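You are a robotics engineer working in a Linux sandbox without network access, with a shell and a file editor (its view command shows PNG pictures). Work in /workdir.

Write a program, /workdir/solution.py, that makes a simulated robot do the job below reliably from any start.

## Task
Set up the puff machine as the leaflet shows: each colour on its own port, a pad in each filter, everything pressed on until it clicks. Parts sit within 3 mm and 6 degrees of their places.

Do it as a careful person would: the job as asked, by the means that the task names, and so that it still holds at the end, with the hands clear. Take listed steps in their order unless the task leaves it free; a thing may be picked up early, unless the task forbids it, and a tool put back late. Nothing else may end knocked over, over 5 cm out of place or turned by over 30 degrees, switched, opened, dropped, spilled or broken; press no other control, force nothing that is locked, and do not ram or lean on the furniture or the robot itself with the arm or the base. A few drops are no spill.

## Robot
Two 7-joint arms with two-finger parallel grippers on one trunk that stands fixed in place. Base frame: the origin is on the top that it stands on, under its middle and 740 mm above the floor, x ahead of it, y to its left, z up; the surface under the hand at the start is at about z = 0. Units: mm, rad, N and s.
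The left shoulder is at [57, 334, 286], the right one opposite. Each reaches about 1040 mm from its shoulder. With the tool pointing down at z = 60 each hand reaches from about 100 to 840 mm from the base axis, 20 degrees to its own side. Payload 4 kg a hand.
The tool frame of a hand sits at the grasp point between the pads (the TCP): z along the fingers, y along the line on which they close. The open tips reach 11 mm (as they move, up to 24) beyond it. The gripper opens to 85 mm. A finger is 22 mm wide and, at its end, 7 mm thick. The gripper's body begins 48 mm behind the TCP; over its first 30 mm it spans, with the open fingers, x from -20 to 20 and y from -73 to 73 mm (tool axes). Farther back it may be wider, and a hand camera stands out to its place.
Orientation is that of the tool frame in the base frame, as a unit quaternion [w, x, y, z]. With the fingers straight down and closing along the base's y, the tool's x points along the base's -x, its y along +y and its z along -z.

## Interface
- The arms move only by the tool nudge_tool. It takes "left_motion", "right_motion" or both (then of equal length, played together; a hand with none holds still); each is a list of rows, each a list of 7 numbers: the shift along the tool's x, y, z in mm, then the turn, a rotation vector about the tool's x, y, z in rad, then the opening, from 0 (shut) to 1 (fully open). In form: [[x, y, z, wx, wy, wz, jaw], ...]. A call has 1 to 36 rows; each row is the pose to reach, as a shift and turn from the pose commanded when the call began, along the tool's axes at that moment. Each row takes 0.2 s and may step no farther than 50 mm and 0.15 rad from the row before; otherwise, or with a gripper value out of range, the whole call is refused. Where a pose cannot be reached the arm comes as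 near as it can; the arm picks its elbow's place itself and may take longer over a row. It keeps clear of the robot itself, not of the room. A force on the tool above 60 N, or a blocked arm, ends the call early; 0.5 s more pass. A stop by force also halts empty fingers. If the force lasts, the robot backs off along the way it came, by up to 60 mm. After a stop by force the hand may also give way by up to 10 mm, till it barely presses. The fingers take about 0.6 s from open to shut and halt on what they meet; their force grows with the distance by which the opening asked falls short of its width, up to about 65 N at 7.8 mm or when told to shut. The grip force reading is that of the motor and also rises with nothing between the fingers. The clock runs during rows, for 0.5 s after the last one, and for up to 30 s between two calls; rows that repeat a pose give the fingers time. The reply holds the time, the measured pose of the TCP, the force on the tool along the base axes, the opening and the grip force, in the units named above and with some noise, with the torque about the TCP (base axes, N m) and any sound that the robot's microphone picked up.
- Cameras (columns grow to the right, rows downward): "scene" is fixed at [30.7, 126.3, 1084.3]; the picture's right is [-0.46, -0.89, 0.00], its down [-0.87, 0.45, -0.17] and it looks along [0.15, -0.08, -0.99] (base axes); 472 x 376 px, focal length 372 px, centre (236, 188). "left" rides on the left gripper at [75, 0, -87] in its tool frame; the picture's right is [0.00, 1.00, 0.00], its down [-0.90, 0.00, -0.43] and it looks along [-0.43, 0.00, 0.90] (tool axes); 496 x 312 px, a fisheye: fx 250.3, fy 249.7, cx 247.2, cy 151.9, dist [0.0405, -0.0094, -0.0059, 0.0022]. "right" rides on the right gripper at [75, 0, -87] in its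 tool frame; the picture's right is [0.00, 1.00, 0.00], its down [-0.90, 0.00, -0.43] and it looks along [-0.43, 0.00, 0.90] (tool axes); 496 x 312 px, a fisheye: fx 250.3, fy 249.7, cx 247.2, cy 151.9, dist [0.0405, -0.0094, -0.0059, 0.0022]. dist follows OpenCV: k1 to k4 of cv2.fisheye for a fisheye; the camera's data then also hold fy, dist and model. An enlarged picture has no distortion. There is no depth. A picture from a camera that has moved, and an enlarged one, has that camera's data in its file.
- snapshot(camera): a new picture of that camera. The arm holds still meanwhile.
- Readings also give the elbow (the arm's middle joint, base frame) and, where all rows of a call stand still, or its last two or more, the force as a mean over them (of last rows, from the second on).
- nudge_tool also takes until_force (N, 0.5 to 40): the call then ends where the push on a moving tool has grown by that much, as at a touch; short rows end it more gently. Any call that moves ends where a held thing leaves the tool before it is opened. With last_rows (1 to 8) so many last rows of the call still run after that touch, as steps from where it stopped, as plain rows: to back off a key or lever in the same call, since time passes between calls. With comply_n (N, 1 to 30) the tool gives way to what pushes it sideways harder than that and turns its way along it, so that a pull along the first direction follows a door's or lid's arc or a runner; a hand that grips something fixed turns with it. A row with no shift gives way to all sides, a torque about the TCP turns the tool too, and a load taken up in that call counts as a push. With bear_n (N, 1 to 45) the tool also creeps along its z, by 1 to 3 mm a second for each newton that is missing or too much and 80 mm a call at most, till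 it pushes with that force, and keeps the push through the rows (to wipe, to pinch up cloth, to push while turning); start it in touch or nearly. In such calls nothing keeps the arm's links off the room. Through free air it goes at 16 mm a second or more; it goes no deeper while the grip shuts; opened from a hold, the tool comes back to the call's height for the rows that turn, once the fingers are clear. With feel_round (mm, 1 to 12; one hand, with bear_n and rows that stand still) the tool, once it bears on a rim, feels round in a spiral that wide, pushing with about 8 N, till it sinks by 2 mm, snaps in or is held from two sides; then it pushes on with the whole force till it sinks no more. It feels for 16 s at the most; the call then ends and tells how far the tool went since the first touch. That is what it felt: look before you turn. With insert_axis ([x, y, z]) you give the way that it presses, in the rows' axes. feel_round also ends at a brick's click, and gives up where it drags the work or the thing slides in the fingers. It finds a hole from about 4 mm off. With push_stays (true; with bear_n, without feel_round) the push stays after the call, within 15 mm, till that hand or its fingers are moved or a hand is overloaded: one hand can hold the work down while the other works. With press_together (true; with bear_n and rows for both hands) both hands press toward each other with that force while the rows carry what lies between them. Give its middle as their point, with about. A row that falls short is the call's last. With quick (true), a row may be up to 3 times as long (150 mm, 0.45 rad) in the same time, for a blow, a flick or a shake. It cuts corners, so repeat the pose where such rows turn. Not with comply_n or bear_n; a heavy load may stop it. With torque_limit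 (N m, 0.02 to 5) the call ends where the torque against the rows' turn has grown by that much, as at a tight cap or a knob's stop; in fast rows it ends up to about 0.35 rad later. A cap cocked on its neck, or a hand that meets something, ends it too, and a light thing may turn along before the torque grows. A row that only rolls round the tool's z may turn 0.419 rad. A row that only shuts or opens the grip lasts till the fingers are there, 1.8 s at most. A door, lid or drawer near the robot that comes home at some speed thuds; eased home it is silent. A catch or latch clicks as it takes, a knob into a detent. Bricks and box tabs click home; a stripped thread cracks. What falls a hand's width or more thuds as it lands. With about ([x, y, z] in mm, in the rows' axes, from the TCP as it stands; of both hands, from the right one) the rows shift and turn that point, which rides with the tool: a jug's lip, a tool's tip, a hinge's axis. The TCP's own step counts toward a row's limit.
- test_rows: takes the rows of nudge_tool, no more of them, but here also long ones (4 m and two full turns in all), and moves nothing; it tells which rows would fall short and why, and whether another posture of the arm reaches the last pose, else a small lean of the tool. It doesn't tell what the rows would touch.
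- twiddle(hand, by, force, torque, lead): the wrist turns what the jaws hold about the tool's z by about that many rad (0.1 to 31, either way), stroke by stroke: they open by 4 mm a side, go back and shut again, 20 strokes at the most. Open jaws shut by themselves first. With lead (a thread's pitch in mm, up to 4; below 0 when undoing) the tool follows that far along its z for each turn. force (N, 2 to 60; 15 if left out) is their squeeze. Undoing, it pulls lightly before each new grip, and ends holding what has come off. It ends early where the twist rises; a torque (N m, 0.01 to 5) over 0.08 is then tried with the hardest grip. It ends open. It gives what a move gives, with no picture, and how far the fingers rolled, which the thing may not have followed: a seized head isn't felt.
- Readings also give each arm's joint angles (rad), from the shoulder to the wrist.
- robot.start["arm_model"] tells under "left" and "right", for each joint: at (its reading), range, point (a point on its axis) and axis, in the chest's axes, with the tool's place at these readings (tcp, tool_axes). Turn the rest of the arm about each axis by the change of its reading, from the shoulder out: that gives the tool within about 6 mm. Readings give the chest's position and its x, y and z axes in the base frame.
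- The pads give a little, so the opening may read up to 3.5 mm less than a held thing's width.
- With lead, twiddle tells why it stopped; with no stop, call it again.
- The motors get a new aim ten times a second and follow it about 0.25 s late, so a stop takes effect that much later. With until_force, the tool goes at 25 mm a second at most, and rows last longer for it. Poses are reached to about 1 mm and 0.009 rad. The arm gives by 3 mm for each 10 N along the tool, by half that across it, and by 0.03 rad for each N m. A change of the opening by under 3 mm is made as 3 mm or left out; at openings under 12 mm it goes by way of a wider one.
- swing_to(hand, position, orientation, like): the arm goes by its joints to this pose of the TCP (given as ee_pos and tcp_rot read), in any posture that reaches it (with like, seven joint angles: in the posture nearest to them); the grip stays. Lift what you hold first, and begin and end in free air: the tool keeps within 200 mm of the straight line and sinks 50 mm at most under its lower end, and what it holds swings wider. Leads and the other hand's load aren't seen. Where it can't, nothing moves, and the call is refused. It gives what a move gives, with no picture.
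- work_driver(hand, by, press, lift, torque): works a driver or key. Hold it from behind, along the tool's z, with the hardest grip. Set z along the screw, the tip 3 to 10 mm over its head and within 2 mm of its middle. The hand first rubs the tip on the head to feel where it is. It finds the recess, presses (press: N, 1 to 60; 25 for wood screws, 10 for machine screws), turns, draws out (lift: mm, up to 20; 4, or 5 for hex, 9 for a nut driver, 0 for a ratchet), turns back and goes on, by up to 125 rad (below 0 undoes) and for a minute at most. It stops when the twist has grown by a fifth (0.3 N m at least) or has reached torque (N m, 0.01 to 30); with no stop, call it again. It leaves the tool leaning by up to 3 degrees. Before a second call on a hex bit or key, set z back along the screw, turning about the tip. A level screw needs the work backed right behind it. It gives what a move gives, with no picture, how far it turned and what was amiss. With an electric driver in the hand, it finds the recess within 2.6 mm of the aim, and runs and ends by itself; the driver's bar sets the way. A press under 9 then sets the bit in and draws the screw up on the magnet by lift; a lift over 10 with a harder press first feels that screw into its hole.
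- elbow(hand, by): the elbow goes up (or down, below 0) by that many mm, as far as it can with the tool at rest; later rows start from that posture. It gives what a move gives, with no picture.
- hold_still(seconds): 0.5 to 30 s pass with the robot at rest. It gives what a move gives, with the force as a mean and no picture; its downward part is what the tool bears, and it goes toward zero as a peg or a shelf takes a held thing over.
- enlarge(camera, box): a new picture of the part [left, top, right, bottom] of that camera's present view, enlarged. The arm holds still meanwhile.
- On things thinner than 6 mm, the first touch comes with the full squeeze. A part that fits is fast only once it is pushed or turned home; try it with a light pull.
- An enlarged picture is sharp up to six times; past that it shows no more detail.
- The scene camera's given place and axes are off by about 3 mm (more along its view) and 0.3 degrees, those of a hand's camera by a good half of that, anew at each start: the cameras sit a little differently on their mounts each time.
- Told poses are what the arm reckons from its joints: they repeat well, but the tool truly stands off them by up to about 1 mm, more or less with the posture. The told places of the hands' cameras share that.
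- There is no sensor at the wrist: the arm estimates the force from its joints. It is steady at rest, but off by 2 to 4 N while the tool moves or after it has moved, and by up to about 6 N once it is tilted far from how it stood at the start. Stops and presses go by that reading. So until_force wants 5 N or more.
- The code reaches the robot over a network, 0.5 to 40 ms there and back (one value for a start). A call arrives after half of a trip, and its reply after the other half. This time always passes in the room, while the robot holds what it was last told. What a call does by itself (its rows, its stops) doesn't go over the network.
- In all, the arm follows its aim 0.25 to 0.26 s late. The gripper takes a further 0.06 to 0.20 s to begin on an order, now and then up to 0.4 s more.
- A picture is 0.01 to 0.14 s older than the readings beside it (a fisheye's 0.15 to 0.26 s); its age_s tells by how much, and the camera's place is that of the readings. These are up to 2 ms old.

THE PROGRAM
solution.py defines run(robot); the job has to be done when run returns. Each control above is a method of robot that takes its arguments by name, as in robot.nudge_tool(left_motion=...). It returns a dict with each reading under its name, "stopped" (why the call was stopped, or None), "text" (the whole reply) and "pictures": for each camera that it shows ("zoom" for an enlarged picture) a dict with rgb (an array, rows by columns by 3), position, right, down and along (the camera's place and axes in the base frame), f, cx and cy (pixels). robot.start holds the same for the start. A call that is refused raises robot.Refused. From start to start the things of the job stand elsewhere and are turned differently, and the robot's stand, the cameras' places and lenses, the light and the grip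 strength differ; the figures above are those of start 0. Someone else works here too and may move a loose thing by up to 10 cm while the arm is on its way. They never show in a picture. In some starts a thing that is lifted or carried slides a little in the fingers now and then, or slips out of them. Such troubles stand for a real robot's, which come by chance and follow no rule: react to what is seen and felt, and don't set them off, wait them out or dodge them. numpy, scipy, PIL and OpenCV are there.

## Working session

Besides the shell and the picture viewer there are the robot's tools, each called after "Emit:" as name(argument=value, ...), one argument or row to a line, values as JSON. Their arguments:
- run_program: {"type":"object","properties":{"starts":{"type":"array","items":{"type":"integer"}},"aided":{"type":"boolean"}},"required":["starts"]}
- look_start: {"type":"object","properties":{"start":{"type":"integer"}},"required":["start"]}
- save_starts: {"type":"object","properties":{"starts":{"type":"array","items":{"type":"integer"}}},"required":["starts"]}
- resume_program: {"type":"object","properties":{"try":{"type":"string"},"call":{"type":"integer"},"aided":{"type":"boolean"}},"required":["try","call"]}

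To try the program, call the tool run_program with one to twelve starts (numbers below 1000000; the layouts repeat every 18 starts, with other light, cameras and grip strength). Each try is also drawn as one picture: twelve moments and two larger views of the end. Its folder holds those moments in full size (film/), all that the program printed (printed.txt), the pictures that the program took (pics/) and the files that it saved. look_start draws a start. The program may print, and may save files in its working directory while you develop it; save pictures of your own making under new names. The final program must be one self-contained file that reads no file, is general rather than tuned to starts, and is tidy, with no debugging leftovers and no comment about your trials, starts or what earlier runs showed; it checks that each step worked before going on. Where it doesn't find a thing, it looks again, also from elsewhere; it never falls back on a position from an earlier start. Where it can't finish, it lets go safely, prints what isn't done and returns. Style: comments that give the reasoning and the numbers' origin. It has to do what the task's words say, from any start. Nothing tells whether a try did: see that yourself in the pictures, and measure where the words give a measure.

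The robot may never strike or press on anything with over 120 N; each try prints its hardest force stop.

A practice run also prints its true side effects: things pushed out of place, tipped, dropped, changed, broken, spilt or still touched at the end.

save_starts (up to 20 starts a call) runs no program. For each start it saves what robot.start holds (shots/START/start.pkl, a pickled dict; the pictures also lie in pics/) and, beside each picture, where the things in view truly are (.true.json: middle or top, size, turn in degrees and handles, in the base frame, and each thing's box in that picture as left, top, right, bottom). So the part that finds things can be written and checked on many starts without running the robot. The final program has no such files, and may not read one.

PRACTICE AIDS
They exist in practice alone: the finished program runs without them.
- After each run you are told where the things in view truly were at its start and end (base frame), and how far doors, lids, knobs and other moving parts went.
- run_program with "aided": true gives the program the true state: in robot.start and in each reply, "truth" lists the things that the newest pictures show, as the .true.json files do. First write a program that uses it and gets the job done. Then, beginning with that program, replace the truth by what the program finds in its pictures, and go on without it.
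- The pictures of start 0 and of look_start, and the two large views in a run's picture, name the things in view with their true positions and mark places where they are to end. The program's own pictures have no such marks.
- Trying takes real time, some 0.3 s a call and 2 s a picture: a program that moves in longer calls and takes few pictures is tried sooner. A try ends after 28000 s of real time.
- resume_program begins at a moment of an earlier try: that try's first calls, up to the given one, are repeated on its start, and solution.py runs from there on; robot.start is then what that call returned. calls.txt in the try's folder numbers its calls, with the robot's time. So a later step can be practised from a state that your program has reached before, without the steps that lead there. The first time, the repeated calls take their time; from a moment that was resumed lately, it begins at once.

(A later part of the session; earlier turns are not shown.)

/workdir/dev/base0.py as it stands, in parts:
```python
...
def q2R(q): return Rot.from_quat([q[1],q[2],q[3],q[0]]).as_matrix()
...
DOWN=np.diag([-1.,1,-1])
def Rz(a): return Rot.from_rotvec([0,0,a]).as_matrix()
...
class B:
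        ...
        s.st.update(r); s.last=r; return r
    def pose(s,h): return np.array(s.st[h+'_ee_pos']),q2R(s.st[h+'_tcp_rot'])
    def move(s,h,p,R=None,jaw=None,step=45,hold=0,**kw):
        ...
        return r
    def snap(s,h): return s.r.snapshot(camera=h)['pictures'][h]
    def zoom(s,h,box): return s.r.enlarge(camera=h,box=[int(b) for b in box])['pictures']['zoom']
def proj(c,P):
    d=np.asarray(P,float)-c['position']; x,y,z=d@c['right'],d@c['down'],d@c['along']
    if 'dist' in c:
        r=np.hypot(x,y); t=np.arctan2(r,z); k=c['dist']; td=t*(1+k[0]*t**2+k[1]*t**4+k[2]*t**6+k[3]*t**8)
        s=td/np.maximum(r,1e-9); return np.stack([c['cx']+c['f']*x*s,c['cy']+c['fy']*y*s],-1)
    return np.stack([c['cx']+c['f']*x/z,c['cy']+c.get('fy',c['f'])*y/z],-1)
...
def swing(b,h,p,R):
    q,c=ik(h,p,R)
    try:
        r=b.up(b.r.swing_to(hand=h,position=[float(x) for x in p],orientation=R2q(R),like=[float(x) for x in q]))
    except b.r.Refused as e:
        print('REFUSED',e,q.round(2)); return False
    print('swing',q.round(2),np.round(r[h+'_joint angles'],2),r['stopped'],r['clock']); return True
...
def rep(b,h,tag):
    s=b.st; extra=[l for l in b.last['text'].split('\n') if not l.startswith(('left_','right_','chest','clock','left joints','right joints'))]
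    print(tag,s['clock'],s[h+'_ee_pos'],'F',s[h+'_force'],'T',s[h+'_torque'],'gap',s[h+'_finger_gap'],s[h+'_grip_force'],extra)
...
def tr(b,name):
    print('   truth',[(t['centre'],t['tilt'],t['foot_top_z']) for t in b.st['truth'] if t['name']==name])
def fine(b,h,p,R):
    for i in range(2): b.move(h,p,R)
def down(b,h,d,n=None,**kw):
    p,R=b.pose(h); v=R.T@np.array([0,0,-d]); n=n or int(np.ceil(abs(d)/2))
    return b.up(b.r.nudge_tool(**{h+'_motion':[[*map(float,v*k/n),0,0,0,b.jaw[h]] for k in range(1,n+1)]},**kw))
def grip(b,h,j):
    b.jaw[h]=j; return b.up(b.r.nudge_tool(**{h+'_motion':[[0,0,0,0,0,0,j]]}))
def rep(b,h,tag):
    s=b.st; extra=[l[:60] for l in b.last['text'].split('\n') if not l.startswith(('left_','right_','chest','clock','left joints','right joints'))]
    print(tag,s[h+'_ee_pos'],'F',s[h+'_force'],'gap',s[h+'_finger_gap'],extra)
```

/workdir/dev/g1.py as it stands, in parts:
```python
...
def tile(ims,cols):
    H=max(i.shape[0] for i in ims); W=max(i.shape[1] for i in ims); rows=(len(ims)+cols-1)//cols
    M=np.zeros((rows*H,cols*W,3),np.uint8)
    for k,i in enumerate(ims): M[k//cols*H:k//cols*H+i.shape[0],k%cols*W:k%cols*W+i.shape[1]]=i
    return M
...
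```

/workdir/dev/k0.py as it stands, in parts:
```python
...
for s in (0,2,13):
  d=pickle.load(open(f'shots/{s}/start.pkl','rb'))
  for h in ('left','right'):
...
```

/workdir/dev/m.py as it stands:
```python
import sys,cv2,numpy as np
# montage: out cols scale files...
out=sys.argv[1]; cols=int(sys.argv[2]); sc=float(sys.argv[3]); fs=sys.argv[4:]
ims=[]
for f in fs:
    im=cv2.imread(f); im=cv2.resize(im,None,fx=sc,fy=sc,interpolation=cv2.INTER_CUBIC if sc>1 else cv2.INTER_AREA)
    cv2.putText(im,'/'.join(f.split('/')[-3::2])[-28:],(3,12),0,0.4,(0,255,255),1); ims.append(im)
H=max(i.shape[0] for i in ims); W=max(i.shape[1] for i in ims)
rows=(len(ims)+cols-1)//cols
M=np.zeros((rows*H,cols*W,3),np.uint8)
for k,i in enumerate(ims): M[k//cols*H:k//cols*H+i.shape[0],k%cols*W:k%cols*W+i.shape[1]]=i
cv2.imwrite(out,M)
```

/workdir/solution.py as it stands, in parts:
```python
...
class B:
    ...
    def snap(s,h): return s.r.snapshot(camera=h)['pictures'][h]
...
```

```bash
cd /workdir; tail -3 runs/007_start0/calls.txt; cat dev/base0.py > solution.py; cat >> solution.py <<'E'
def run(robot):
    b=B(robot); out=[]; h='right'; Z=np.array([0,0,1.])
    T=np.array([315,92.3,0.])
    def shot(box=[170,130,326,286]):
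        z=b.zoom(h,box); out.append((z,{k:v for k,v in b.st.items() if k.startswith(h)}))
    def press(name,n,fmax=40):
        for i in range(n):
            down(b,h,2,n=2); rep(b,h,'p')
            if b.st[h+'_force'][2]>fmax or b.st['stopped'] or 'snap' in b.last['text']: break
        shot(); tr(b,name)
        down(b,h,-0.4*b.st[h+'_force'][2]); rep(b,h,'ease')
    a=Rz(np.radians(35))[:,0]; c=np.array([419,-344,9.5]); foot=c-12.5*a
    z=(-a-Z)/2**.5; x=(-a+Z)/2**.5; R=np.stack([x,np.cross(z,x),z],1)
    p=foot+23*a-8.3*Z-24.4*z+11*x
    b.jaw[h]=38/85; grip(b,h,38/85)
    swing(b,h,p+Z*200,R); fine(b,h,p+Z*50,R); shot(); fine(b,h,p,R); rep(b,h,'at'); shot()
    grip(b,h,0); rep(b,h,'grip'); fh=R.T@(foot-p); ah=R.T@a
    b.move(h,p+Z*170,R); shot(); tr(b,'green seal')
    l=Rz(np.radians(-70))[:,0]; z=(-l-Z)/2**.5; x=(l-Z)/2**.5; R2=np.stack([x,np.cross(z,x),z],1); print(R2@ah)
    p2=T+Z*97-R2@fh
    swing(b,h,p2+Z*100,R2); fine(b,h,p2+Z*6,R2); rep(b,h,'above, mouth z %.1f'%p2[2]); shot(); tr(b,'green seal')
    down(b,h,18,until_force=7); rep(b,h,'touch'); press('green seal',16)
    grip(b,h,38/85); down(b,h,-70,n=3); shot(); tr(b,'green seal')
    # e-cig
    R=Rz(np.radians(-184))@DOWN; p=np.array([407,-179,108-15.]); grip(b,h,28/85)
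    swing(b,h,p+Z*130,R); fine(b,h,p+Z*50,R); shot(); fine(b,h,p,R); grip(b,h,0); rep(b,h,'grip')
    down(b,h,-30,n=6); down(b,h,-130,n=4); shot([140,60,356,276]); tr(b,'red e-cigarette')
    p2=T+Z*(112+89); b.move(h,p2+Z*50,R); fine(b,h,p2+Z*6,R); rep(b,h,'above, mouth z %.1f'%p2[2]); shot([140,60,356,276]); tr(b,'red e-cigarette')
    down(b,h,22,until_force=7); rep(b,h,'touch'); press('red e-cigarette',16)
    grip(b,h,42/85); down(b,h,-70,n=3); shot(); tr(b,'red e-cigarette')
    # tube
    p=np.array([404,-223,104-10.])
    b.move(h,p+Z*170,R); fine(b,h,p+Z*50,R); shot(); fine(b,h,p,R); grip(b,h,0); rep(b,h,'grip')
    down(b,h,-30,n=6); down(b,h,-100,n=4); shot([140,60,356,276]); tr(b,'flow tube')
    p2=np.array([315.2,16.2,54+82]); R=Rz(np.radians(-90))@DOWN
    b.move(h,[p2[0],p2[1]-60,230],R); b.move(h,p2+Z*50,R); fine(b,h,p2+Z*6,R); rep(b,h,'above, mouth z %.1f'%p2[2]); shot([140,60,356,276]); tr(b,'flow tube')
    down(b,h,22,until_force=7); rep(b,h,'touch'); press('flow tube',18)
    grip(b,h,42/85); down(b,h,-70,n=3); shot(); tr(b,'flow tube')
    pickle.dump(out,open('out.pkl','wb'))
E
sed -i "s/p2=np.array(\[315.2,16.2,54+82\]); R=Rz(np.radians(-90))@DOWN/p2=np.array([315.2,16.2,54+82]); R=Rz(np.radians(-270))@DOWN/" solution.py
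```

```text
80 105.5 s nudge_tool
81 106.4 s nudge_tool
82 106.5 s snapshot
```

Emit:
resume_program(
  try="007_start0",
  call=82,
  aided=true,
)

```text
start 0: the program ran to its end; ended at 216 s after 95 calls; force stops 0; side effects: none; picture: runs/008_start0/film.png
truly, at the start (base frame, mm): filter pad middle [234.0, 426.0, 7.0], turned 8.0 degrees; filter pad middle [345.0, -349.0, 7.0], turned 5.0 degrees; green filter cup middle [369.0, 257.0, 15.0], turned 35.0 degrees; green filter cover middle [146.0, -19.0, 15.0], turned -99.0 degrees; green seal middle [419.0, -344.0, 10.0], turned 125.0 degrees; green e-cigarette middle [336.0, 433.0, 56.0], turned -87.0 degrees; red filter cup middle [214.0, -291.0, 15.0], turned 24.0 degrees; red filter cover middle [155.0, 64.0, 15.0], turned -119.0 degrees; red seal middle [396.0, 390.0, 9.0], turned -121.0 degrees; red e-cigarette middle [407.0, -179.0, 56.0], turned -94.0 degrees; flow tube middle [404.0, -223.0, 58.0], turned -94.0 degrees; puff machine leaflet middle [631.0, 219.0, 133.0], turned -86.0 degrees; parts block middle [410.0, -134.0, 12.0], turned -94.0 degrees; parts block middle [338.0, 388.0, 12.0], turned -87.0 degrees
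truly, at the end (base frame, mm): filter pad middle [234.0, 426.0, 7.0], turned 8.0 degrees; green filter cup middle [369.0, 257.0, 15.0], turned 35.0 degrees; green filter cover middle [146.0, -19.0, 15.0], turned -99.0 degrees; green e-cigarette middle [336.0, 433.0, 56.0], turned -87.0 degrees; red filter cup middle [315.0, 92.0, 59.0], turned 25.0 degrees; red filter cover middle [315.0, 92.0, 83.0], turned -119.0 degrees; red seal middle [396.0, 390.0, 9.0], turned -121.0 degrees; red e-cigarette middle [316.0, 92.0, 139.0], turned -93.0 degrees; flow tube middle [315.0, 16.0, 90.0], turned -180.0 degrees; parts block middle [410.0, -134.0, 12.0], turned -94.0 degrees; parts block middle [338.0, 388.0, 12.0], turned -87.0 degrees; puff machine leaflet middle [631.0, 219.0, 133.0], turned -86.0 degrees
2, 76.9, 121.4] F [-4.2, -6.6, 41.2] gap 0.0 []
   truth [([481.0, -306.0, 10.0], 90, [0.0, 19.0])]
ease [321.0, 77.3, 121.8] F [-0.9, 1.1, 8.3] gap 0.0 []
   truth [([481.0, -306.0, 10.0], 90, [0.0, 19.0])]
swing [ 0.41  0.26 -0.    1.85 -0.    1.04 -0.48] [ 0.44  0.26  0.04  1.84 -0.02  1.04 -0.46] None 150.9
grip [406.4, -179.0, 93.6] F [1.2, 2.6, -1.0] gap 9.2 []
   truth [([407.0, -180.0, 216.0], 0, [164.0, 268.0])]
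above, mouth z 201.0 [314.3, 92.3, 206.2] F [1.7, 0.5, -1.8] gap 9.2 []
   truth [([316.0, 92.0, 169.0], 0, [117.0, 221.0])]
touch [314.7, 92.0, 183.5] F [1.1, 0.8, -0.2] gap 9.2 []
p [314.8, 92.2, 182.4] F [0.6, 1.1, -0.6] gap 9.2 []
p [314.6, 92.0, 179.9] F [0.1, 0.8, -0.2] gap 9.2 []
p [314.9, 92.0, 178.4] F [-0.4, 1.5, -0.7] gap 9.2 []
p [314.7, 92.4, 176.4] F [-0.5, 1.4, -0.3] gap 9.2 []
p [314.7, 92.4, 176.4] F [-1.0, 0.9, 3.2] gap 9.2 []
p [314.7, 92.5, 176.4] F [-1.4, 0.0, 6.8] gap 9.2 []
p [314.8, 92.7, 176.4] F [-1.6, -0.6, 10.2] gap 9.2 []
p [314.8, 92.9, 176.4] F [-2.0, -1.5, 13.8] gap 9.2 []
p [315.1, 92.9, 176.5] F [-2.2, -3.1, 17.8] gap 9.2 []
p [314.9, 92.8, 176.5] F [-2.5, -2.7, 19.9] gap 9.2 []
p [315.0, 92.9, 176.5] F [-2.8, -3.2, 24.0] gap 9.2 []
p [315.0, 93.0, 176.5] F [-3.4, -4.1, 26.8] gap 9.2 []
p [315.1, 93.1, 176.4] F [-3.3, -4.8, 30.1] gap 9.2 []
p [315.3, 93.2, 176.4] F [-4.2, -5.8, 33.9] gap 9.2 []
p [315.5, 93.4, 176.3] F [-4.5, -6.5, 36.9] gap 9.2 []
p [316.0, 93.4, 176.0] F [-4.1, -7.8, 40.2] gap 9.2 []
   truth [([317.0, 93.0, 139.0], 1, [87.0, 191.0])]
ease [315.8, 92.9, 176.2] F [-0.9, -1.4, 12.4] gap 9.2 []
   truth [([316.0, 92.0, 139.0], 0, [87.0, 191.0])]
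grip [403.5, -222.7, 94.2] F [0.3, 0.5, -1.5] gap 21.2 []
   truth [([405.0, -223.0, 187.0], 1, [141.0, 233.0])]
above, mouth z 136.0 [315.6, 16.6, 142.4] F [-1.2, -0.2, -2.6] gap 21.2 []
   truth [([315.0, 15.0, 107.0], 1, [60.0, 153.0])]
touch [315.5, 17.1, 132.3] F [-0.1, 0.1, -4.6] gap 21.2 ['stopped in row 7 (right hand): the force on the tool changed']
p [315.1, 17.1, 132.6] F [0.9, -0.4, 1.3] gap 21.2 []
p [315.3, 17.2, 131.8] F [-0.6, -1.3, 5.0] gap 21.2 []
p [315.3, 17.1, 131.4] F [-0.9, -1.8, 7.2] gap 21.2 []
p [315.4, 17.3, 130.5] F [-1.2, -2.0, 9.0] gap 21.2 []
p [315.5, 17.3, 130.1] F [-1.4, -2.4, 11.0] gap 21.2 []
p [315.3, 17.5, 126.1] F [0.2, -2.0, 8.5] gap 21.2 ['heard: snap']
   truth [([315.0, 16.0, 90.0], 0, [44.0, 136.0])]
ease [315.1, 17.2, 126.1] F [1.5, 0.2, 1.1] gap 21.2 []
   truth [([315.0, 16.0, 90.0], 0, [44.0, 136.0])]
```

```bash
cd /workdir; R=$(ls -d runs/*|tail -1); cat $R/printed.txt | cut -c1-200 | head -12;  python3 dev/m.py dev/a.png 5 0.6 $(ls $R/pics/*zoom*.png | tail -16)
```

```text
swing [ 0.22  0.76 -0.    1.29  0.28  1.82 -2.78] [ 0.25  0.76  0.06  1.3   0.26  1.81 -2.75] None 114.9
at [435.4, -332.6, 26.6] F [2.1, -0.3, -0.4] gap 38.3 []
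grip [435.2, -332.4, 25.9] F [2.6, -0.2, 0.1] gap 0.0 []
   truth [([481.0, -306.0, 10.0], 90, [0.0, 19.0])]
[5.79431757e-17 1.70242293e-17 1.00000000e+00]
swing [ 0.54  0.41 -0.    1.94 -1.04  0.93 -1.04] [ 0.51  0.41 -0.04  1.94 -1.03  0.92 -1.05] None 127.1
above, mouth z 129.5 [321.3, 76.7, 135.1] F [-0.7, 2.3, -0.5] gap 0.0 []
   truth [([481.0, -306.0, 10.0], 90, [0.0, 19.0])]
touch [321.0, 77.0, 121.9] F [0.5, 1.7, 1.8] gap 0.0 ['stopped in row 9 (right hand): the force on the tool changed']
p [321.1, 77.2, 121.8] F [0.1, 1.1, 5.5] gap 0.0 []
p [321.1, 77.2, 121.7] F [-0.3, 0.3, 10.0] gap 0.0 []
p [321.1, 77.1, 121.7] F [-0.8, -0.6, 13.7] gap 0.0 []
```

View /workdir/dev/a.png

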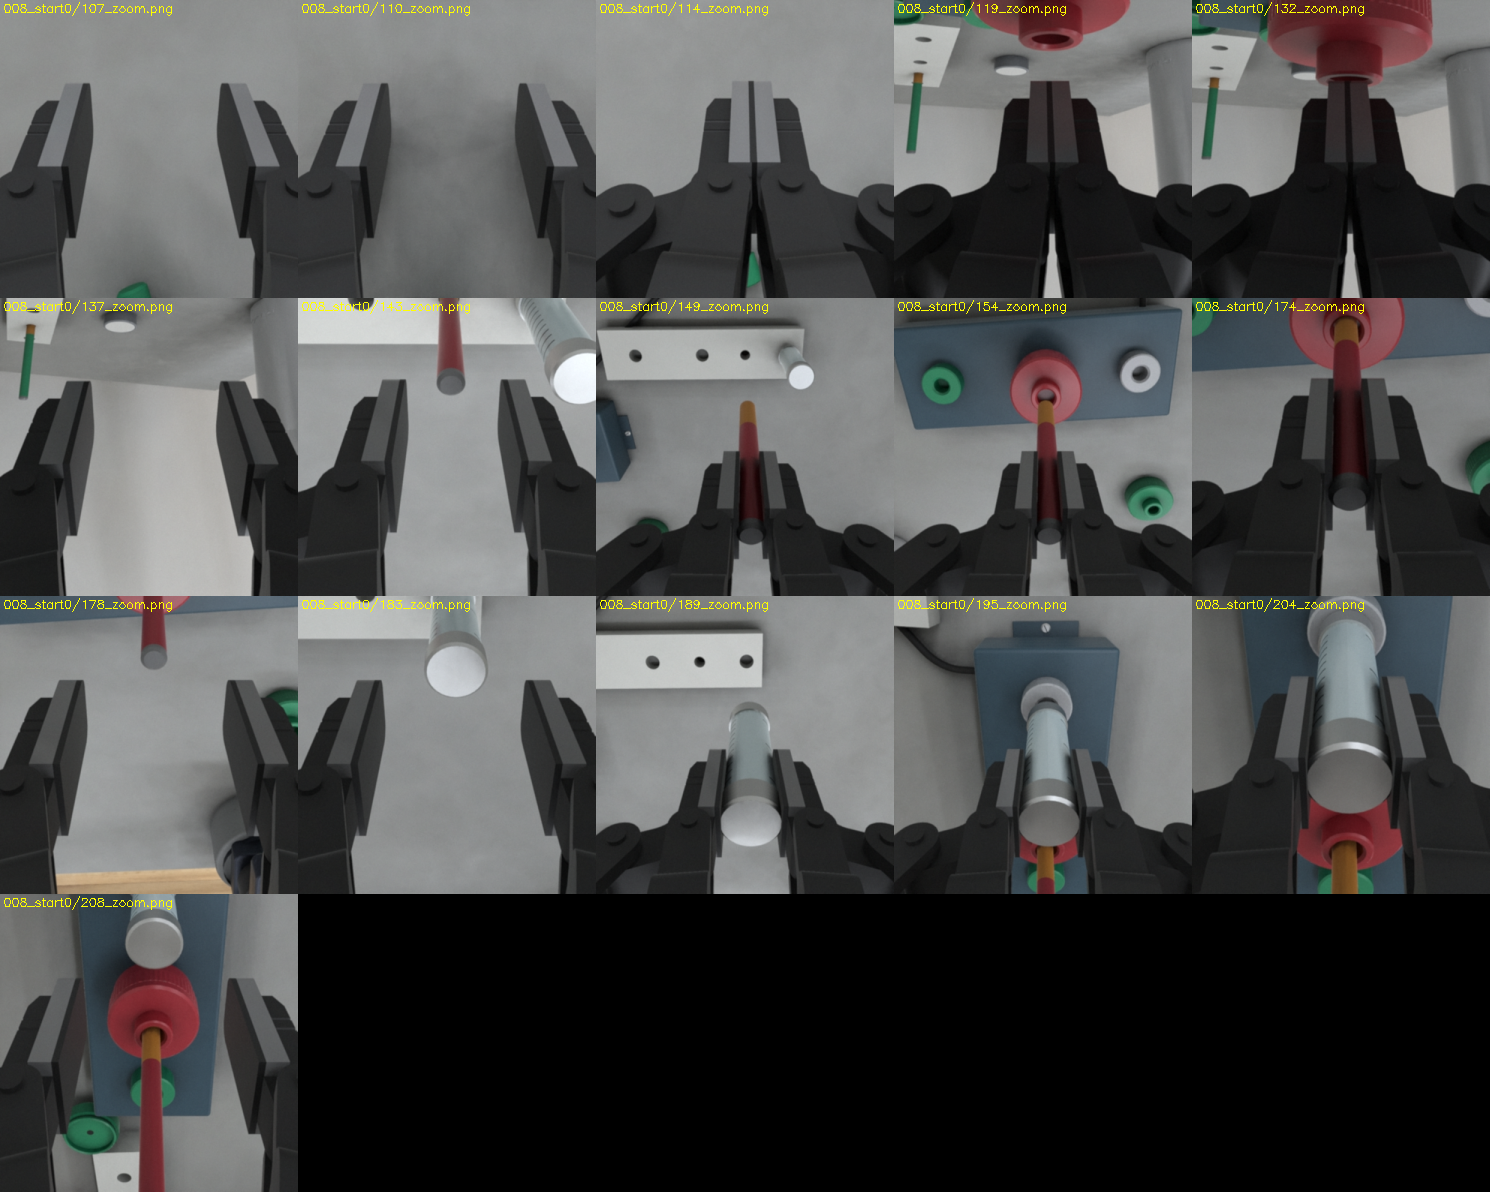

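```bash
cd /workdir; python3 - <<'E'
s=open('solution.py').read()
s=s.replace("a=Rz(np.radians(35))[:,0]; c=np.array([419,-344,9.5]); foot=c-12.5*a","b.jaw[h]=38/85; down(b,h,-100,n=3); b.move(h,[480,-306,110],Rz(-3.1)@DOWN); b.snap(h); t=[t for t in b.r.snapshot(camera=h)['truth'] if t['name']=='green seal'][0]; print(t); shot([200,110,300,210])\n    a=Rz(np.radians(t['yaw']-90))[:,0]; c=np.array([*t['centre'][:2],9.5]); foot=c-12.5*a")
s=s[:s.index("    # tube")]+"    pickle.dump(out,open('out.pkl','wb'))\n"
s=s.replace("b.jaw[h]=38/85; down(b,h,-100,n=3); b.move(h,[480,-306,110],Rz(-3.1)@DOWN);","b.jaw[h]=38/85; down(b,h,-130,n=3); swing(b,h,[480,-306,200],Rz(-3.1)@DOWN); b.move(h,[480,-306,130],Rz(-3.1)@DOWN);")
open('solution.py','w').write(s)
E
```

```text
(no output)
```

Emit:
resume_program(
  try="008_start0",
  call=87,
  aided=true,
)

```text
start 0: the program ran to its end; ended at 209 s after 75 calls; force stops 0; side effects: none; picture: runs/009_start0/film.png
truly, at the start (base frame, mm): filter pad middle [234.0, 426.0, 7.0], turned 8.0 degrees; filter pad middle [345.0, -349.0, 7.0], turned 5.0 degrees; green filter cup middle [369.0, 257.0, 15.0], turned 35.0 degrees; green filter cover middle [146.0, -19.0, 15.0], turned -99.0 degrees; green seal middle [419.0, -344.0, 10.0], turned 125.0 degrees; green e-cigarette middle [336.0, 433.0, 56.0], turned -87.0 degrees; red filter cup middle [214.0, -291.0, 15.0], turned 24.0 degrees; red filter cover middle [155.0, 64.0, 15.0], turned -119.0 degrees; red seal middle [396.0, 390.0, 9.0], turned -121.0 degrees; red e-cigarette middle [407.0, -179.0, 56.0], turned -94.0 degrees; flow tube middle [404.0, -223.0, 58.0], turned -94.0 degrees; puff machine leaflet middle [631.0, 219.0, 133.0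], turned -86.0 degrees; parts block middle [410.0, -134.0, 12.0], turned -94.0 degrees; parts block middle [338.0, 388.0, 12.0], turned -87.0 degrees
truly, at the end (base frame, mm): filter pad middle [234.0, 426.0, 7.0], turned 8.0 degrees; green filter cup middle [369.0, 257.0, 15.0], turned 35.0 degrees; green filter cover middle [146.0, -19.0, 15.0], turned -99.0 degrees; green seal middle [315.0, 92.0, 101.0], turned -61.0 degrees; green e-cigarette middle [336.0, 433.0, 56.0], turned -87.0 degrees; red filter cup middle [315.0, 92.0, 59.0], turned 24.0 degrees; red filter cover middle [315.0, 92.0, 83.0], turned -119.0 degrees; red seal middle [396.0, 390.0, 9.0], turned -121.0 degrees; red e-cigarette middle [315.0, 91.0, 151.0], turned -95.0 degrees; flow tube middle [404.0, -224.0, 58.0], turned -94.0 degrees; parts block middle [410.0, -134.0, 12.0], turned -94.0 degrees; parts block middle [338.0, 388.0, 12.0], turned -87.0 degrees; puff machine leaflet middle [631.0, 219.0, 133.0], turned -86.0 degrees
h z 129.5 [321.3, 76.7, 136.6] F [-0.6, 1.0, 0.4] gap 12.4 []
   truth [([316.0, 93.0, 115.0], 0, [103.0, 128.0])]
touch [320.5, 76.7, 127.9] F [0.1, 1.4, 0.0] gap 12.4 ['stopped in row 7 (right hand): the force on the tool changed']
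p [320.8, 76.5, 125.9] F [-0.4, 1.6, 0.3] gap 12.4 []
p [320.6, 76.7, 124.8] F [0.1, 1.9, 0.3] gap 12.4 []
p [320.8, 76.5, 122.2] F [-0.4, 2.4, 0.8] gap 12.4 []
p [321.1, 76.4, 121.5] F [-1.0, 2.1, 3.4] gap 12.4 []
p [321.2, 76.4, 121.5] F [-1.3, 1.8, 6.6] gap 12.4 []
p [321.2, 76.4, 121.5] F [-1.8, 0.5, 10.8] gap 12.4 []
p [321.3, 76.3, 121.4] F [-2.3, -0.1, 14.8] gap 12.4 []
p [321.3, 76.4, 121.4] F [-2.6, -0.7, 18.8] gap 12.4 []
p [321.3, 76.4, 121.3] F [-3.0, -1.6, 23.2] gap 12.4 []
p [321.3, 76.3, 121.2] F [-3.4, -2.8, 27.6] gap 12.4 []
p [321.3, 76.3, 121.1] F [-3.6, -3.8, 31.7] gap 12.4 []
p [321.3, 76.4, 121.0] F [-3.9, -5.1, 36.0] gap 12.4 []
p [321.3, 76.4, 121.0] F [-4.0, -5.3, 38.0] gap 12.4 []
p [321.2, 76.5, 120.8] F [-4.4, -6.4, 41.7] gap 12.4 []
   truth [([315.0, 93.0, 101.0], 0, [88.0, 113.0])]
ease [320.9, 76.7, 121.2] F [-2.0, 1.3, 9.5] gap 12.4 []
   truth [([315.0, 92.0, 101.0], 0, [88.0, 113.0])]
swing [ 0.41  0.26 -0.    1.85 -0.    1.04 -0.48] [ 0.43  0.26  0.03  1.85 -0.01  1.03 -0.47] None 177.5
grip [406.9, -179.1, 93.3] F [0.4, 0.7, -3.1] gap 9.2 []
   truth [([407.0, -180.0, 216.0], 0, [164.0, 269.0])]
above, mouth z 201.0 [315.0, 91.9, 207.0] F [0.5, 1.0, -1.8] gap 9.2 []
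   truth [([315.0, 92.0, 170.0], 1, [118.0, 222.0])]
touch [315.1, 92.4, 188.3] F [0.8, 1.2, -0.6] gap 9.2 ['stopped in row 11 (right hand): the force on the tool change']
p [315.2, 92.6, 188.3] F [0.4, 0.9, 1.7] gap 9.2 []
p [315.3, 92.8, 188.3] F [-0.2, -0.2, 6.5] gap 9.2 []
p [315.3, 93.0, 188.2] F [-0.8, -1.2, 7.8] gap 9.2 []
p [315.2, 92.8, 188.2] F [-1.0, -1.2, 12.1] gap 9.2 []
p [315.2, 92.8, 188.2] F [-1.3, -2.0, 15.5] gap 9.2 []
p [315.3, 93.0, 188.2] F [-1.7, -2.7, 18.8] gap 9.2 []
p [315.3, 93.1, 188.1] F [-2.3, -3.6, 22.4] gap 9.2 []
p [315.4, 93.3, 188.1] F [-2.9, -4.7, 26.8] gap 9.2 []
p [315.4, 93.5, 188.0] F [-3.2, -5.1, 29.7] gap 9.2 []
p [315.6, 93.7, 188.0] F [-4.0, -6.4, 33.7] gap 9.2 []
p [315.4, 93.6, 188.0] F [-3.9, -5.6, 36.4] gap 9.2 []
p [315.5, 93.7, 188.0] F [-4.1, -6.1, 39.4] gap 9.2 []
p [316.8, 94.0, 186.7] F [-3.9, -6.8, 40.3] gap 9.2 []
   truth [([316.0, 94.0, 151.0], 1, [99.0, 203.0])]
ease [316.4, 93.0, 186.6] F [-0.9, -1.0, 13.7] gap 9.2 []
   truth [([315.0, 93.0, 151.0], 0, [99.0, 203.0])]
```

```bash
cd /workdir; R=$(ls -d runs/*|tail -1); cat $R/printed.txt | cut -c1-200 | head -22;  python3 dev/m.py dev/a.png 4 0.7 $(ls $R/pics/*zoom*.png | tail -12)
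```

```text
swing [ 0.06  0.38 -0.    1.76 -0.    1.01 -0.02] [ 0.04  0.38 -0.02  1.76  0.01  1.01 -0.02] None 126.9
{'name': 'green seal', 'centre': [481.0, -306.0, 10.0], 'size': [19.0, 19.0, 25.0], 'yaw': 144.0, 'tilt': 90, 'foot_top_z': [0.0, 19.0]}
swing [ 0.37  0.84 -0.    1.13  0.41  1.85 -2.6 ] [ 0.37  0.84  0.    1.13  0.41  1.85 -2.59] None 136.8
at [493.3, -289.7, 26.3] F [1.2, 0.2, -3.1] gap 38.3 []
grip [493.4, -289.6, 26.6] F [1.2, 0.5, -2.6] gap 12.4 []
   truth [([480.0, -307.0, 180.0], 90, [170.0, 189.0])]
[8.66041645e-17 3.52832929e-17 1.00000000e+00]
swing [ 0.54  0.41 -0.    1.94 -1.04  0.93 -1.04] [ 0.52  0.42 -0.02  1.94 -1.03  0.93 -1.04] None 150.2
above, mouth z 129.5 [321.3, 76.7, 136.6] F [-0.6, 1.0, 0.4] gap 12.4 []
   truth [([316.0, 93.0, 115.0], 0, [103.0, 128.0])]
touch [320.5, 76.7, 127.9] F [0.1, 1.4, 0.0] gap 12.4 ['stopped in row 7 (right hand): the force on the tool changed']
p [320.8, 76.5, 125.9] F [-0.4, 1.6, 0.3] gap 12.4 []
p [320.6, 76.7, 124.8] F [0.1, 1.9, 0.3] gap 12.4 []
p [320.8, 76.5, 122.2] F [-0.4, 2.4, 0.8] gap 12.4 []
p [321.1, 76.4, 121.5] F [-1.0, 2.1, 3.4] gap 12.4 []
p [321.2, 76.4, 121.5] F [-1.3, 1.8, 6.6] gap 12.4 []
p [321.2, 76.4, 121.5] F [-1.8, 0.5, 10.8] gap 12.4 []
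p [321.3, 76.3, 121.4] F [-2.3, -0.1, 14.8] gap 12.4 []
p [321.3, 76.4, 121.4] F [-2.6, -0.7, 18.8] gap 12.4 []
p [321.3, 76.4, 121.3] F [-3.0, -1.6, 23.2] gap 12.4 []
p [321.3, 76.3, 121.2] F [-3.4, -2.8, 27.6] gap 12.4 []
p [321.3, 76.3, 121.1] F [-3.6, -3.8, 31.7] gap 12.4 []
```

View /workdir/dev/a.png

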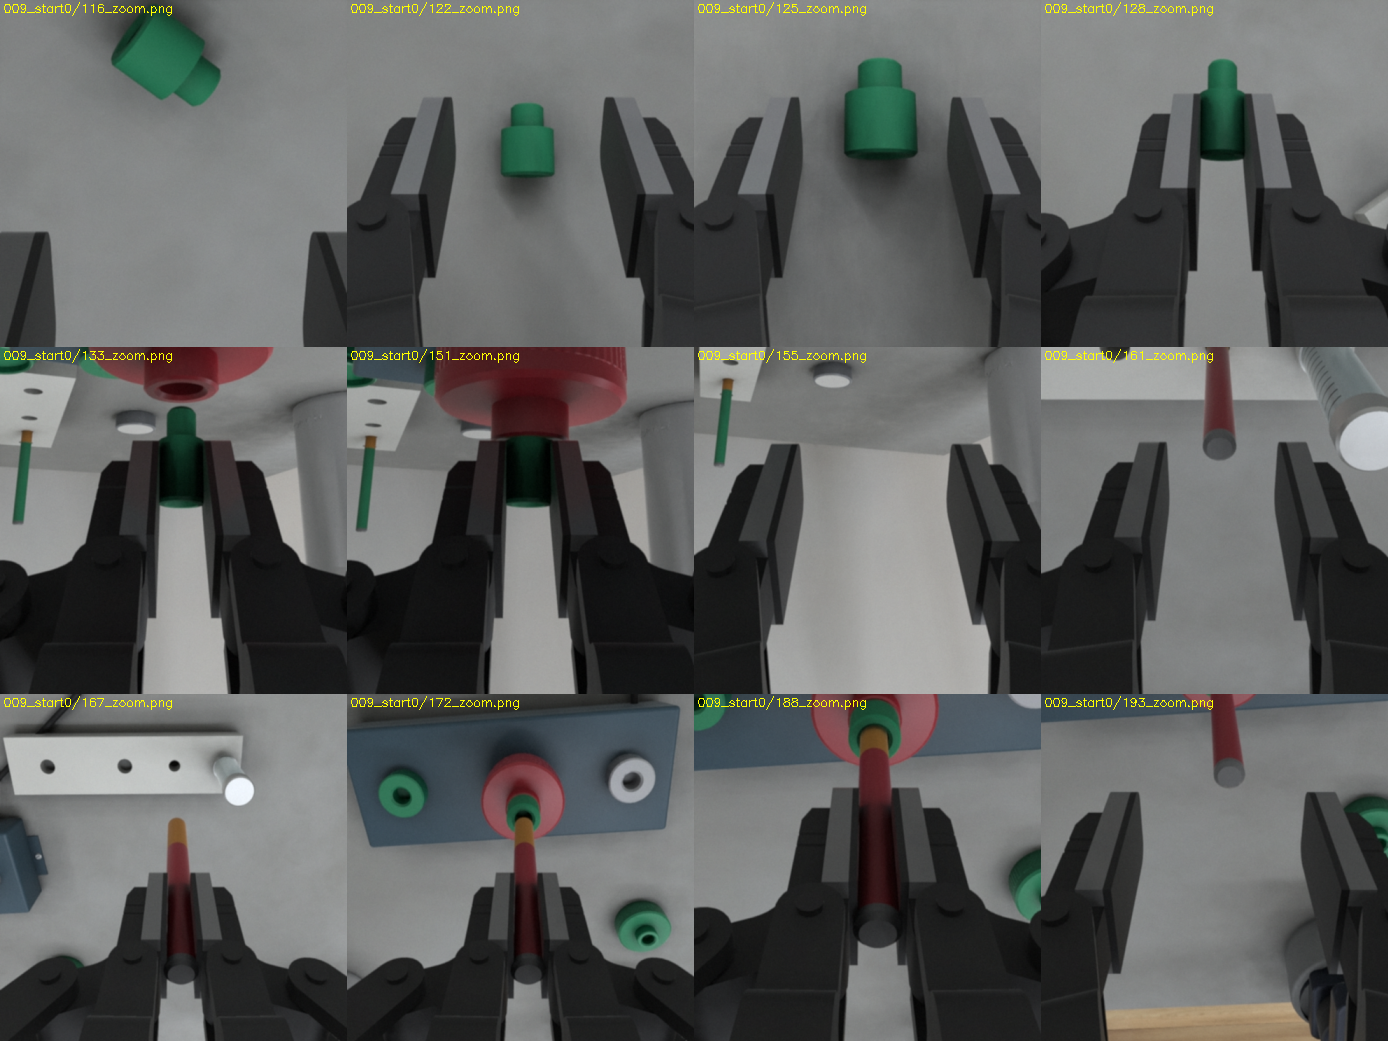

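```bash
cd /workdir; cat > src/a_head.py <<'E'
"""Sets up the puff machine as its leaflet shows.

The leaflet's steps: a filter cup on each coloured port, a pad in each cup, a cover on each
cup, a seal in each cover, an e-cigarette in each seal, and the flow tube on the white port.

Every part is a body of revolution, so its pose is a foot point and an axis (pointing up once
it is fitted), and its turn about that axis is free. The program surveys the table with the
hand cameras, calibrates them on the machine's ports, and then for each part: fits its model
to enlarged pictures, plans a grip that is clear of everything both on the table and on the
machine, measures the part in the fingers together with its socket, presses it on until it
snaps and looks at the result. Units: mm, rad, N; base frame unless said otherwise.
"""
import itertools

import cv2
import numpy as np
from scipy import ndimage
from scipy.spatial.transform import Rotation

EX, EY, EZ = np.eye(3)


class Trouble(Exception):
    """A step did not work; the text says what was seen or felt."""


def unit(v):
    v = np.asarray(v, float)
    return v / np.maximum(np.linalg.norm(v, axis=-1, keepdims=True), 1e-9)


def turn(vector):
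    return Rotation.from_rotvec(vector).as_matrix()


def level(azimuth):
    return np.array([np.cos(azimuth), np.sin(azimuth), 0.0])


def angle(a, b):
    return float(np.arccos(np.clip(unit(a) @ unit(b), -1, 1)))


def apart(a, b):
    """Distance of two points as seen from above."""
    return float(np.hypot(a[0] - b[0], a[1] - b[1]))


def frame_of(axis):
    """A rotation whose z is the axis and whose y is level."""
    y = np.cross(EZ, axis)
    y = unit(y) if np.linalg.norm(y) > 1e-6 else EY
    return np.column_stack([np.cross(y, axis), y, axis])


def shortest_turn(a, b):
    """The smallest rotation that takes direction a to direction b."""
    about = np.cross(a, b)
    about = unit(about) if np.linalg.norm(about) > 1e-6 else frame_of(a)[:, 1]
    return turn(about * angle(a, b))
E
cat > src/b_shapes.py <<'E'


# ---------------------------------------------------------------- what the things look like

class Shape:
    """A body of revolution.

    outline: (radius, height) corners from the axis at the foot round to the axis at the top.
    marks: those rings that show as clear edges inside the silhouette.
    drums: (radius, from, to) cylinders that enclose it, for clearances.
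    painted: the heights between which it has its red or green colour.
    """
    CELL = 0.1

    def __init__(self, outline, marks, drums, painted=(-1, 999)):
        self.outline, self.drums, self.painted = np.array(outline, float), drums, painted
        self.radius, self.length = self.outline.max(axis=0)
        self.solid = np.zeros((int(self.length / self.CELL) + 4, int(self.radius / self.CELL) + 3), np.uint8)
        cv2.fillPoly(self.solid, [np.round(self.outline / self.CELL + (0, 1)).astype(np.int32)], 1)
        rings = sorted({ring for ring in outline if ring[0] > 0} | set(marks))
        points = []
        for r, h in rings:
            count = int(20 + 2.2 * r)
            points += [(r, h, 2 * np.pi * (k + 0.5) / count, (r, h) in marks) for k in range(count)]
        self.rings = np.array(points)
        # Outer walls show as straight edges where the view grazes them.
        self.walls = np.array([(r0, h) for (r0, h0), (r1, h1) in zip(outline, outline[1:])
                               if r0 == r1 > 0 and h1 - h0 > 3 for h in np.arange(h0 + 1, h1 - 0.5, 1.5)])

    def contains(self, points):
        column = (np.hypot(points[..., 0], points[..., 1]) / self.CELL + 0.5).astype(int)
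        row = (points[..., 2] / self.CELL + 1.5).astype(int)
        return self.solid[np.clip(row, 0, len(self.solid) - 1), np.minimum(column, self.solid.shape[1] - 1)] > 0

    def edges(self, eye):
        """Edges seen from the eye (all in the shape's own frame).

        Gives their points, their directions across edge and view (outward on the silhouette),
        and which of them lie on the silhouette.
        """
        r, h, around, marked = self.rings.T
        points = np.column_stack([r * np.cos(around), r * np.sin(around), h])
        along = np.column_stack([-np.sin(around), np.cos(around), 0 * h])
        r, h = self.walls.T
        off_axis = np.hypot(eye[0], eye[1])
        r, h = r[r < off_axis - 3], h[r < off_axis - 3]
        for side in (-1, 1):
            around = np.arctan2(eye[1], eye[0]) + side * np.arccos(r / off_axis)
            points = np.vstack([points, np.column_stack([r * np.cos(around), r * np.sin(around), h])])
            along = np.vstack([along, np.tile(EZ, (len(r), 1))])
            marked = np.r_[marked, np.ones(len(r))]
        to_eye = unit(eye - points)
        across = unit(np.cross(along, to_eye))
        steps = np.r_[0:2:0.4, 2:12:1.0, 12:60:2.5]
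        front, behind = [], []
        for side in (-0.25, 0.25):
            beside = (points + side * across)[:, None]
            front.append(self.contains(beside + steps[2:, None] * to_eye[:, None]).any(axis=1))
            behind.append(self.contains(beside - steps[:, None] * to_eye[:, None]).any(axis=1))
        free = [~(f | b) for f, b in zip(front, behind)]
        outer = free[0] != free[1]
        keep = outer | ((marked > 0) & ~(front[0] & front[1]))
        across[free[0]] *= -1
        return points[keep], across[keep], outer[keep]

    def lowest(self, axis):
        """Height of its lowest point over the foot when it points along the axis."""
        return float((self.outline[:, 1] * axis[2] - self.outline[:, 0] * np.hypot(*axis[:2])).min())


# All measured on calibrated, enlarged pictures and checked against the finger gap.
SHAPES = {
    "cup": Shape([(0, 0), (5.2, 0), (6, 0.8), (6, 10), (22.5, 10), (24.5, 12), (24.5, 24), (22.3, 24),
                  (22.3, 28.3), (21.6, 29), (20.2, 29), (20.2, 24), (0, 24)],
                 [(20.2, 29), (3, 24)], [(6, 0, 10), (24.5, 10, 24), (22.3, 24, 29)]),
    "pad": Shape([(0, 0), (18.8, 0), (19.6, 0.8), (19.6, 13), (18.6, 14), (0, 14)],
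                 [(17.5, 14), (17.5, 0)], [(19.7, 0, 14)]),
    "cover": Shape([(0, 14), (22.6, 14), (22.6, 0), (25.4, 0), (26, 0.6), (26, 17), (24.2, 19), (10.2, 19),
                    (10.2, 28.3), (9.5, 29), (7.4, 29), (6.2, 27.8), (6.2, 19), (0, 19)],
                   [(6.2, 27.8), (10.2, 28.3), (22.6, 0)], [(26, 0, 19), (10.2, 19, 29)]),
    "seal": Shape([(0, 0), (5.2, 0), (6, 0.8), (6, 9), (9.5, 9), (9.5, 24.2), (8.7, 25), (5.8, 25),
                   (4.8, 24), (4.8, 11), (0, 11)],
                  [(4.8, 24)], [(6, 0, 9), (9.5, 9, 25)]),
    "e-cigarette": Shape([(0, 0), (3.8, 0), (4.6, 0.8), (4.6, 103.2), (3.8, 104), (0, 104)],
                         [(4.6, 28), (4.6, 101)], [(4.6, 0, 104)], painted=(28, 101)),
    "flow tube": Shape([(0, 0), (5.2, 0), (6, 0.8), (6, 10), (10.7, 10), (10.7, 20), (10, 20), (10, 82),
                        (10.7, 82), (10.7, 91), (9.7, 92), (0, 92)],
                       [(9.7, 92)], [(6, 0, 10), (10.8, 10, 92)]),
    "port": Shape([(0, 0), (16, 0), (16, 13), (15, 14), (7.4, 14), (6.2, 12.8), (6.2, 2), (0, 2)],
                  [(6.2, 12.8)], [(16, 0, 14)]),
}
E
cat > dev/dims.py <<'E'
import sys,json,glob,cv2
sys.path.insert(0,'dev')
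for f in ('a_head','b_shapes'): exec(open(f'src/{f}.py').read())
from base0 import proj
from g1 import tile
from scipy.optimize import least_squares
np.set_printoptions(precision=2,suppress=True,linewidth=150)
def load(f):
    c=json.load(open(f+'.json')); c={k:(np.array(v) if isinstance(v,list) else v) for k,v in c.items()}
    c['rgb']=cv2.imread(f+'.png')[:,:,::-1].copy(); return c
def fixed(c,v):
    c=dict(c); A=np.column_stack([c['right'],c['down'],c['along']]); c['position']=c['position']+A@v[:3]
    A=A@turn(v[3:6]*1e-3); c['right'],c['down'],c['along']=A.T; c['f']=c['f']*(1+v[6]*1e-2); return c
def search(c,X,M,reach):
    s=np.linspace(-reach-0.3,reach+0.3,41); uv=(proj(c,X[:,None]+s[None,:,None]*M[:,None])-0.5).astype(np.float32)
    im=cv2.GaussianBlur(c['rgb'].astype(np.float32),(0,0),1.0)
    p=cv2.remap(im,uv[...,0],uv[...,1],cv2.INTER_CUBIC,borderMode=cv2.BORDER_REPLICATE)
    g=np.linalg.norm(ndimage.gaussian_filter1d(p,1.5,axis=1,order=1),axis=2)/(s[1]-s[0])
    k=np.clip(g.argmax(1),1,39); ok=(g.argmax(1)==k)&(g.max(1)>15); return s[k],ok,g.max(1)
E
cat > dev/d1.py <<'E'
exec(open('dev/dims.py').read())
fs=[f'runs/005_start0/pics/{n:03d}_zoom' for n in (5,12,18,24,30)]+[f'runs/004_start0/pics/{n:03d}_zoom' for n in (6,11,17)]+['runs/008_start0/pics/154_zoom','runs/009_start0/pics/172_zoom']
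cams=[load(f) for f in fs]
sh=SHAPES['port']
x=np.r_[315.3,15.4,315,92.4,315,179,40,0,np.zeros(7)]; x[8]=-2
for free_f in (0,1):
  for it,reach in enumerate((2.5,2,1.5,1,0.8,0.8)):
    obs=[]
    for ci,c0 in enumerate(cams):
        c=fixed(c0,x[8:])
        for k in range(3):
            if ci>=8 and k==1: continue
            F=np.r_[x[2*k:2*k+2],x[6]]; P,M,outer=sh.edges(c['position']-F); P,M=P[outer&(P[:,2]>1)],M[outer&(P[:,2]>1)]
            s,ok,g=search(c,P+F,M,reach); uv=proj(c,P+F+s[:,None]*M); n=proj(c,P+F+M)-proj(c,P+F); n/= (n**2).sum(1,keepdims=True)
            obs.append((ci,k,P[ok],uv[ok],n[ok]))
    def res(x):
        r=[]
        for ci,k,P,uv,n in obs:
            Q=P*[1+x[7]/16,1+x[7]/16,1]+np.r_[x[2*k:2*k+2],x[6]]
            r.append(((proj(fixed(cams[ci],x[8:]),Q)-uv)*n).sum(1))
        return np.concatenate(r+[x[8:11]*0.1,x[11:14]*0.06,x[14:]*(0.01 if free_f else 100)])
    f=least_squares(res,x,loss='soft_l1',f_scale=0.3); x=f.x
  print(x,np.median(np.abs(f.fun)),np.linalg.norm(np.diff(x[:6].reshape(3,2),axis=0),axis=1))
ims=[]
for c0 in cams[:5]+cams[8:9]:
    c=fixed(c0,x[8:]); im=c['rgb'][:,:,::-1].copy()
    for k in range(3):
        F=np.r_[x[2*k:2*k+2],x[6]]; P,M,outer=sh.edges(c['position']-F)
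        for u,o in zip(proj(c,P+F),outer):
            if 0<=u.min() and u.max()<495: im[int(u[1]),int(u[0])]=(0,255,255) if o else (255,255,0)
    ims.append(im)
cv2.imwrite('dev/a.png',tile(ims,3))
import pickle
for s in range(0,18,3):
    d=pickle.load(open(f'shots/{s}/start.pkl','rb'))
    from base0 import q2R
    for h in ('left','right'):
        R=q2R(d[h+'_tcp_rot']); c=d['pictures'][h]; print(s,h,R.T@(c['position']-d[h+'_ee_pos']),R.T@c['along'],c['f'],c['cx'],c['cy'],c['rgb'].shape)
E
python3 dev/d1.py
```

```text
[315.13  15.7  315.16  92.62 315.09 179.91  41.84  -0.    -2.79  -0.48   0.4    0.71  -0.64   0.77  -0.  ] 0.3109172252042893 [76.92 87.29]
[315.13  15.82 315.18  92.61 315.14 179.83  41.79  -0.02  -2.71  -0.38   2.4    1.34  -0.95   0.97  -0.67] 0.30914142709875175 [76.79 87.22]
0 left [ 75.4    1.92 -86.9 ] [-0.43 -0.    0.9 ] 250.3 247.2 151.9 (312, 496, 3)
0 right [ 75.2   0.7 -86.9] [-0.43  0.    0.9 ] 250.3 247.2 151.9 (312, 496, 3)
3 left [ 73.3   -0.35 -87.  ] [-0.43  0.    0.9 ] 250.3 247.2 151.9 (312, 496, 3)
3 right [ 74.6  -0.6 -86.6] [-0.43  0.    0.9 ] 250.3 247.2 151.9 (312, 496, 3)
6 left [ 75.08  -1.85 -87.05] [-0.43  0.    0.9 ] 250.3 247.2 151.9 (312, 496, 3)
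6 right [ 75.1  -0.6 -86.7] [-0.43  0.    0.9 ] 250.3 247.2 151.9 (312, 496, 3)
9 left [ 74.2  -1.1 -87.4] [-0.43 -0.    0.9 ] 250.3 247.2 151.9 (312, 496, 3)
9 right [ 75.2  -0.4 -86.8] [-0.43 -0.    0.9 ] 250.3 247.2 151.9 (312, 496, 3)
12 left [ 76.     1.05 -87.1 ] [-0.43  0.    0.9 ] 250.3 247.2 151.9 (312, 496, 3)
12 right [ 75.4    0.45 -86.9 ] [-0.43  0.    0.9 ] 250.3 247.2 151.9 (312, 496, 3)
15 left [ 76.5   0.  -87.3] [-0.43 -0.    0.9 ] 250.3 247.2 151.9 (312, 496, 3)
15 right [ 75.73  -0.03 -86.85] [-0.43 -0.    0.9 ] 250.3 247.2 151.9 (312, 496, 3)
```

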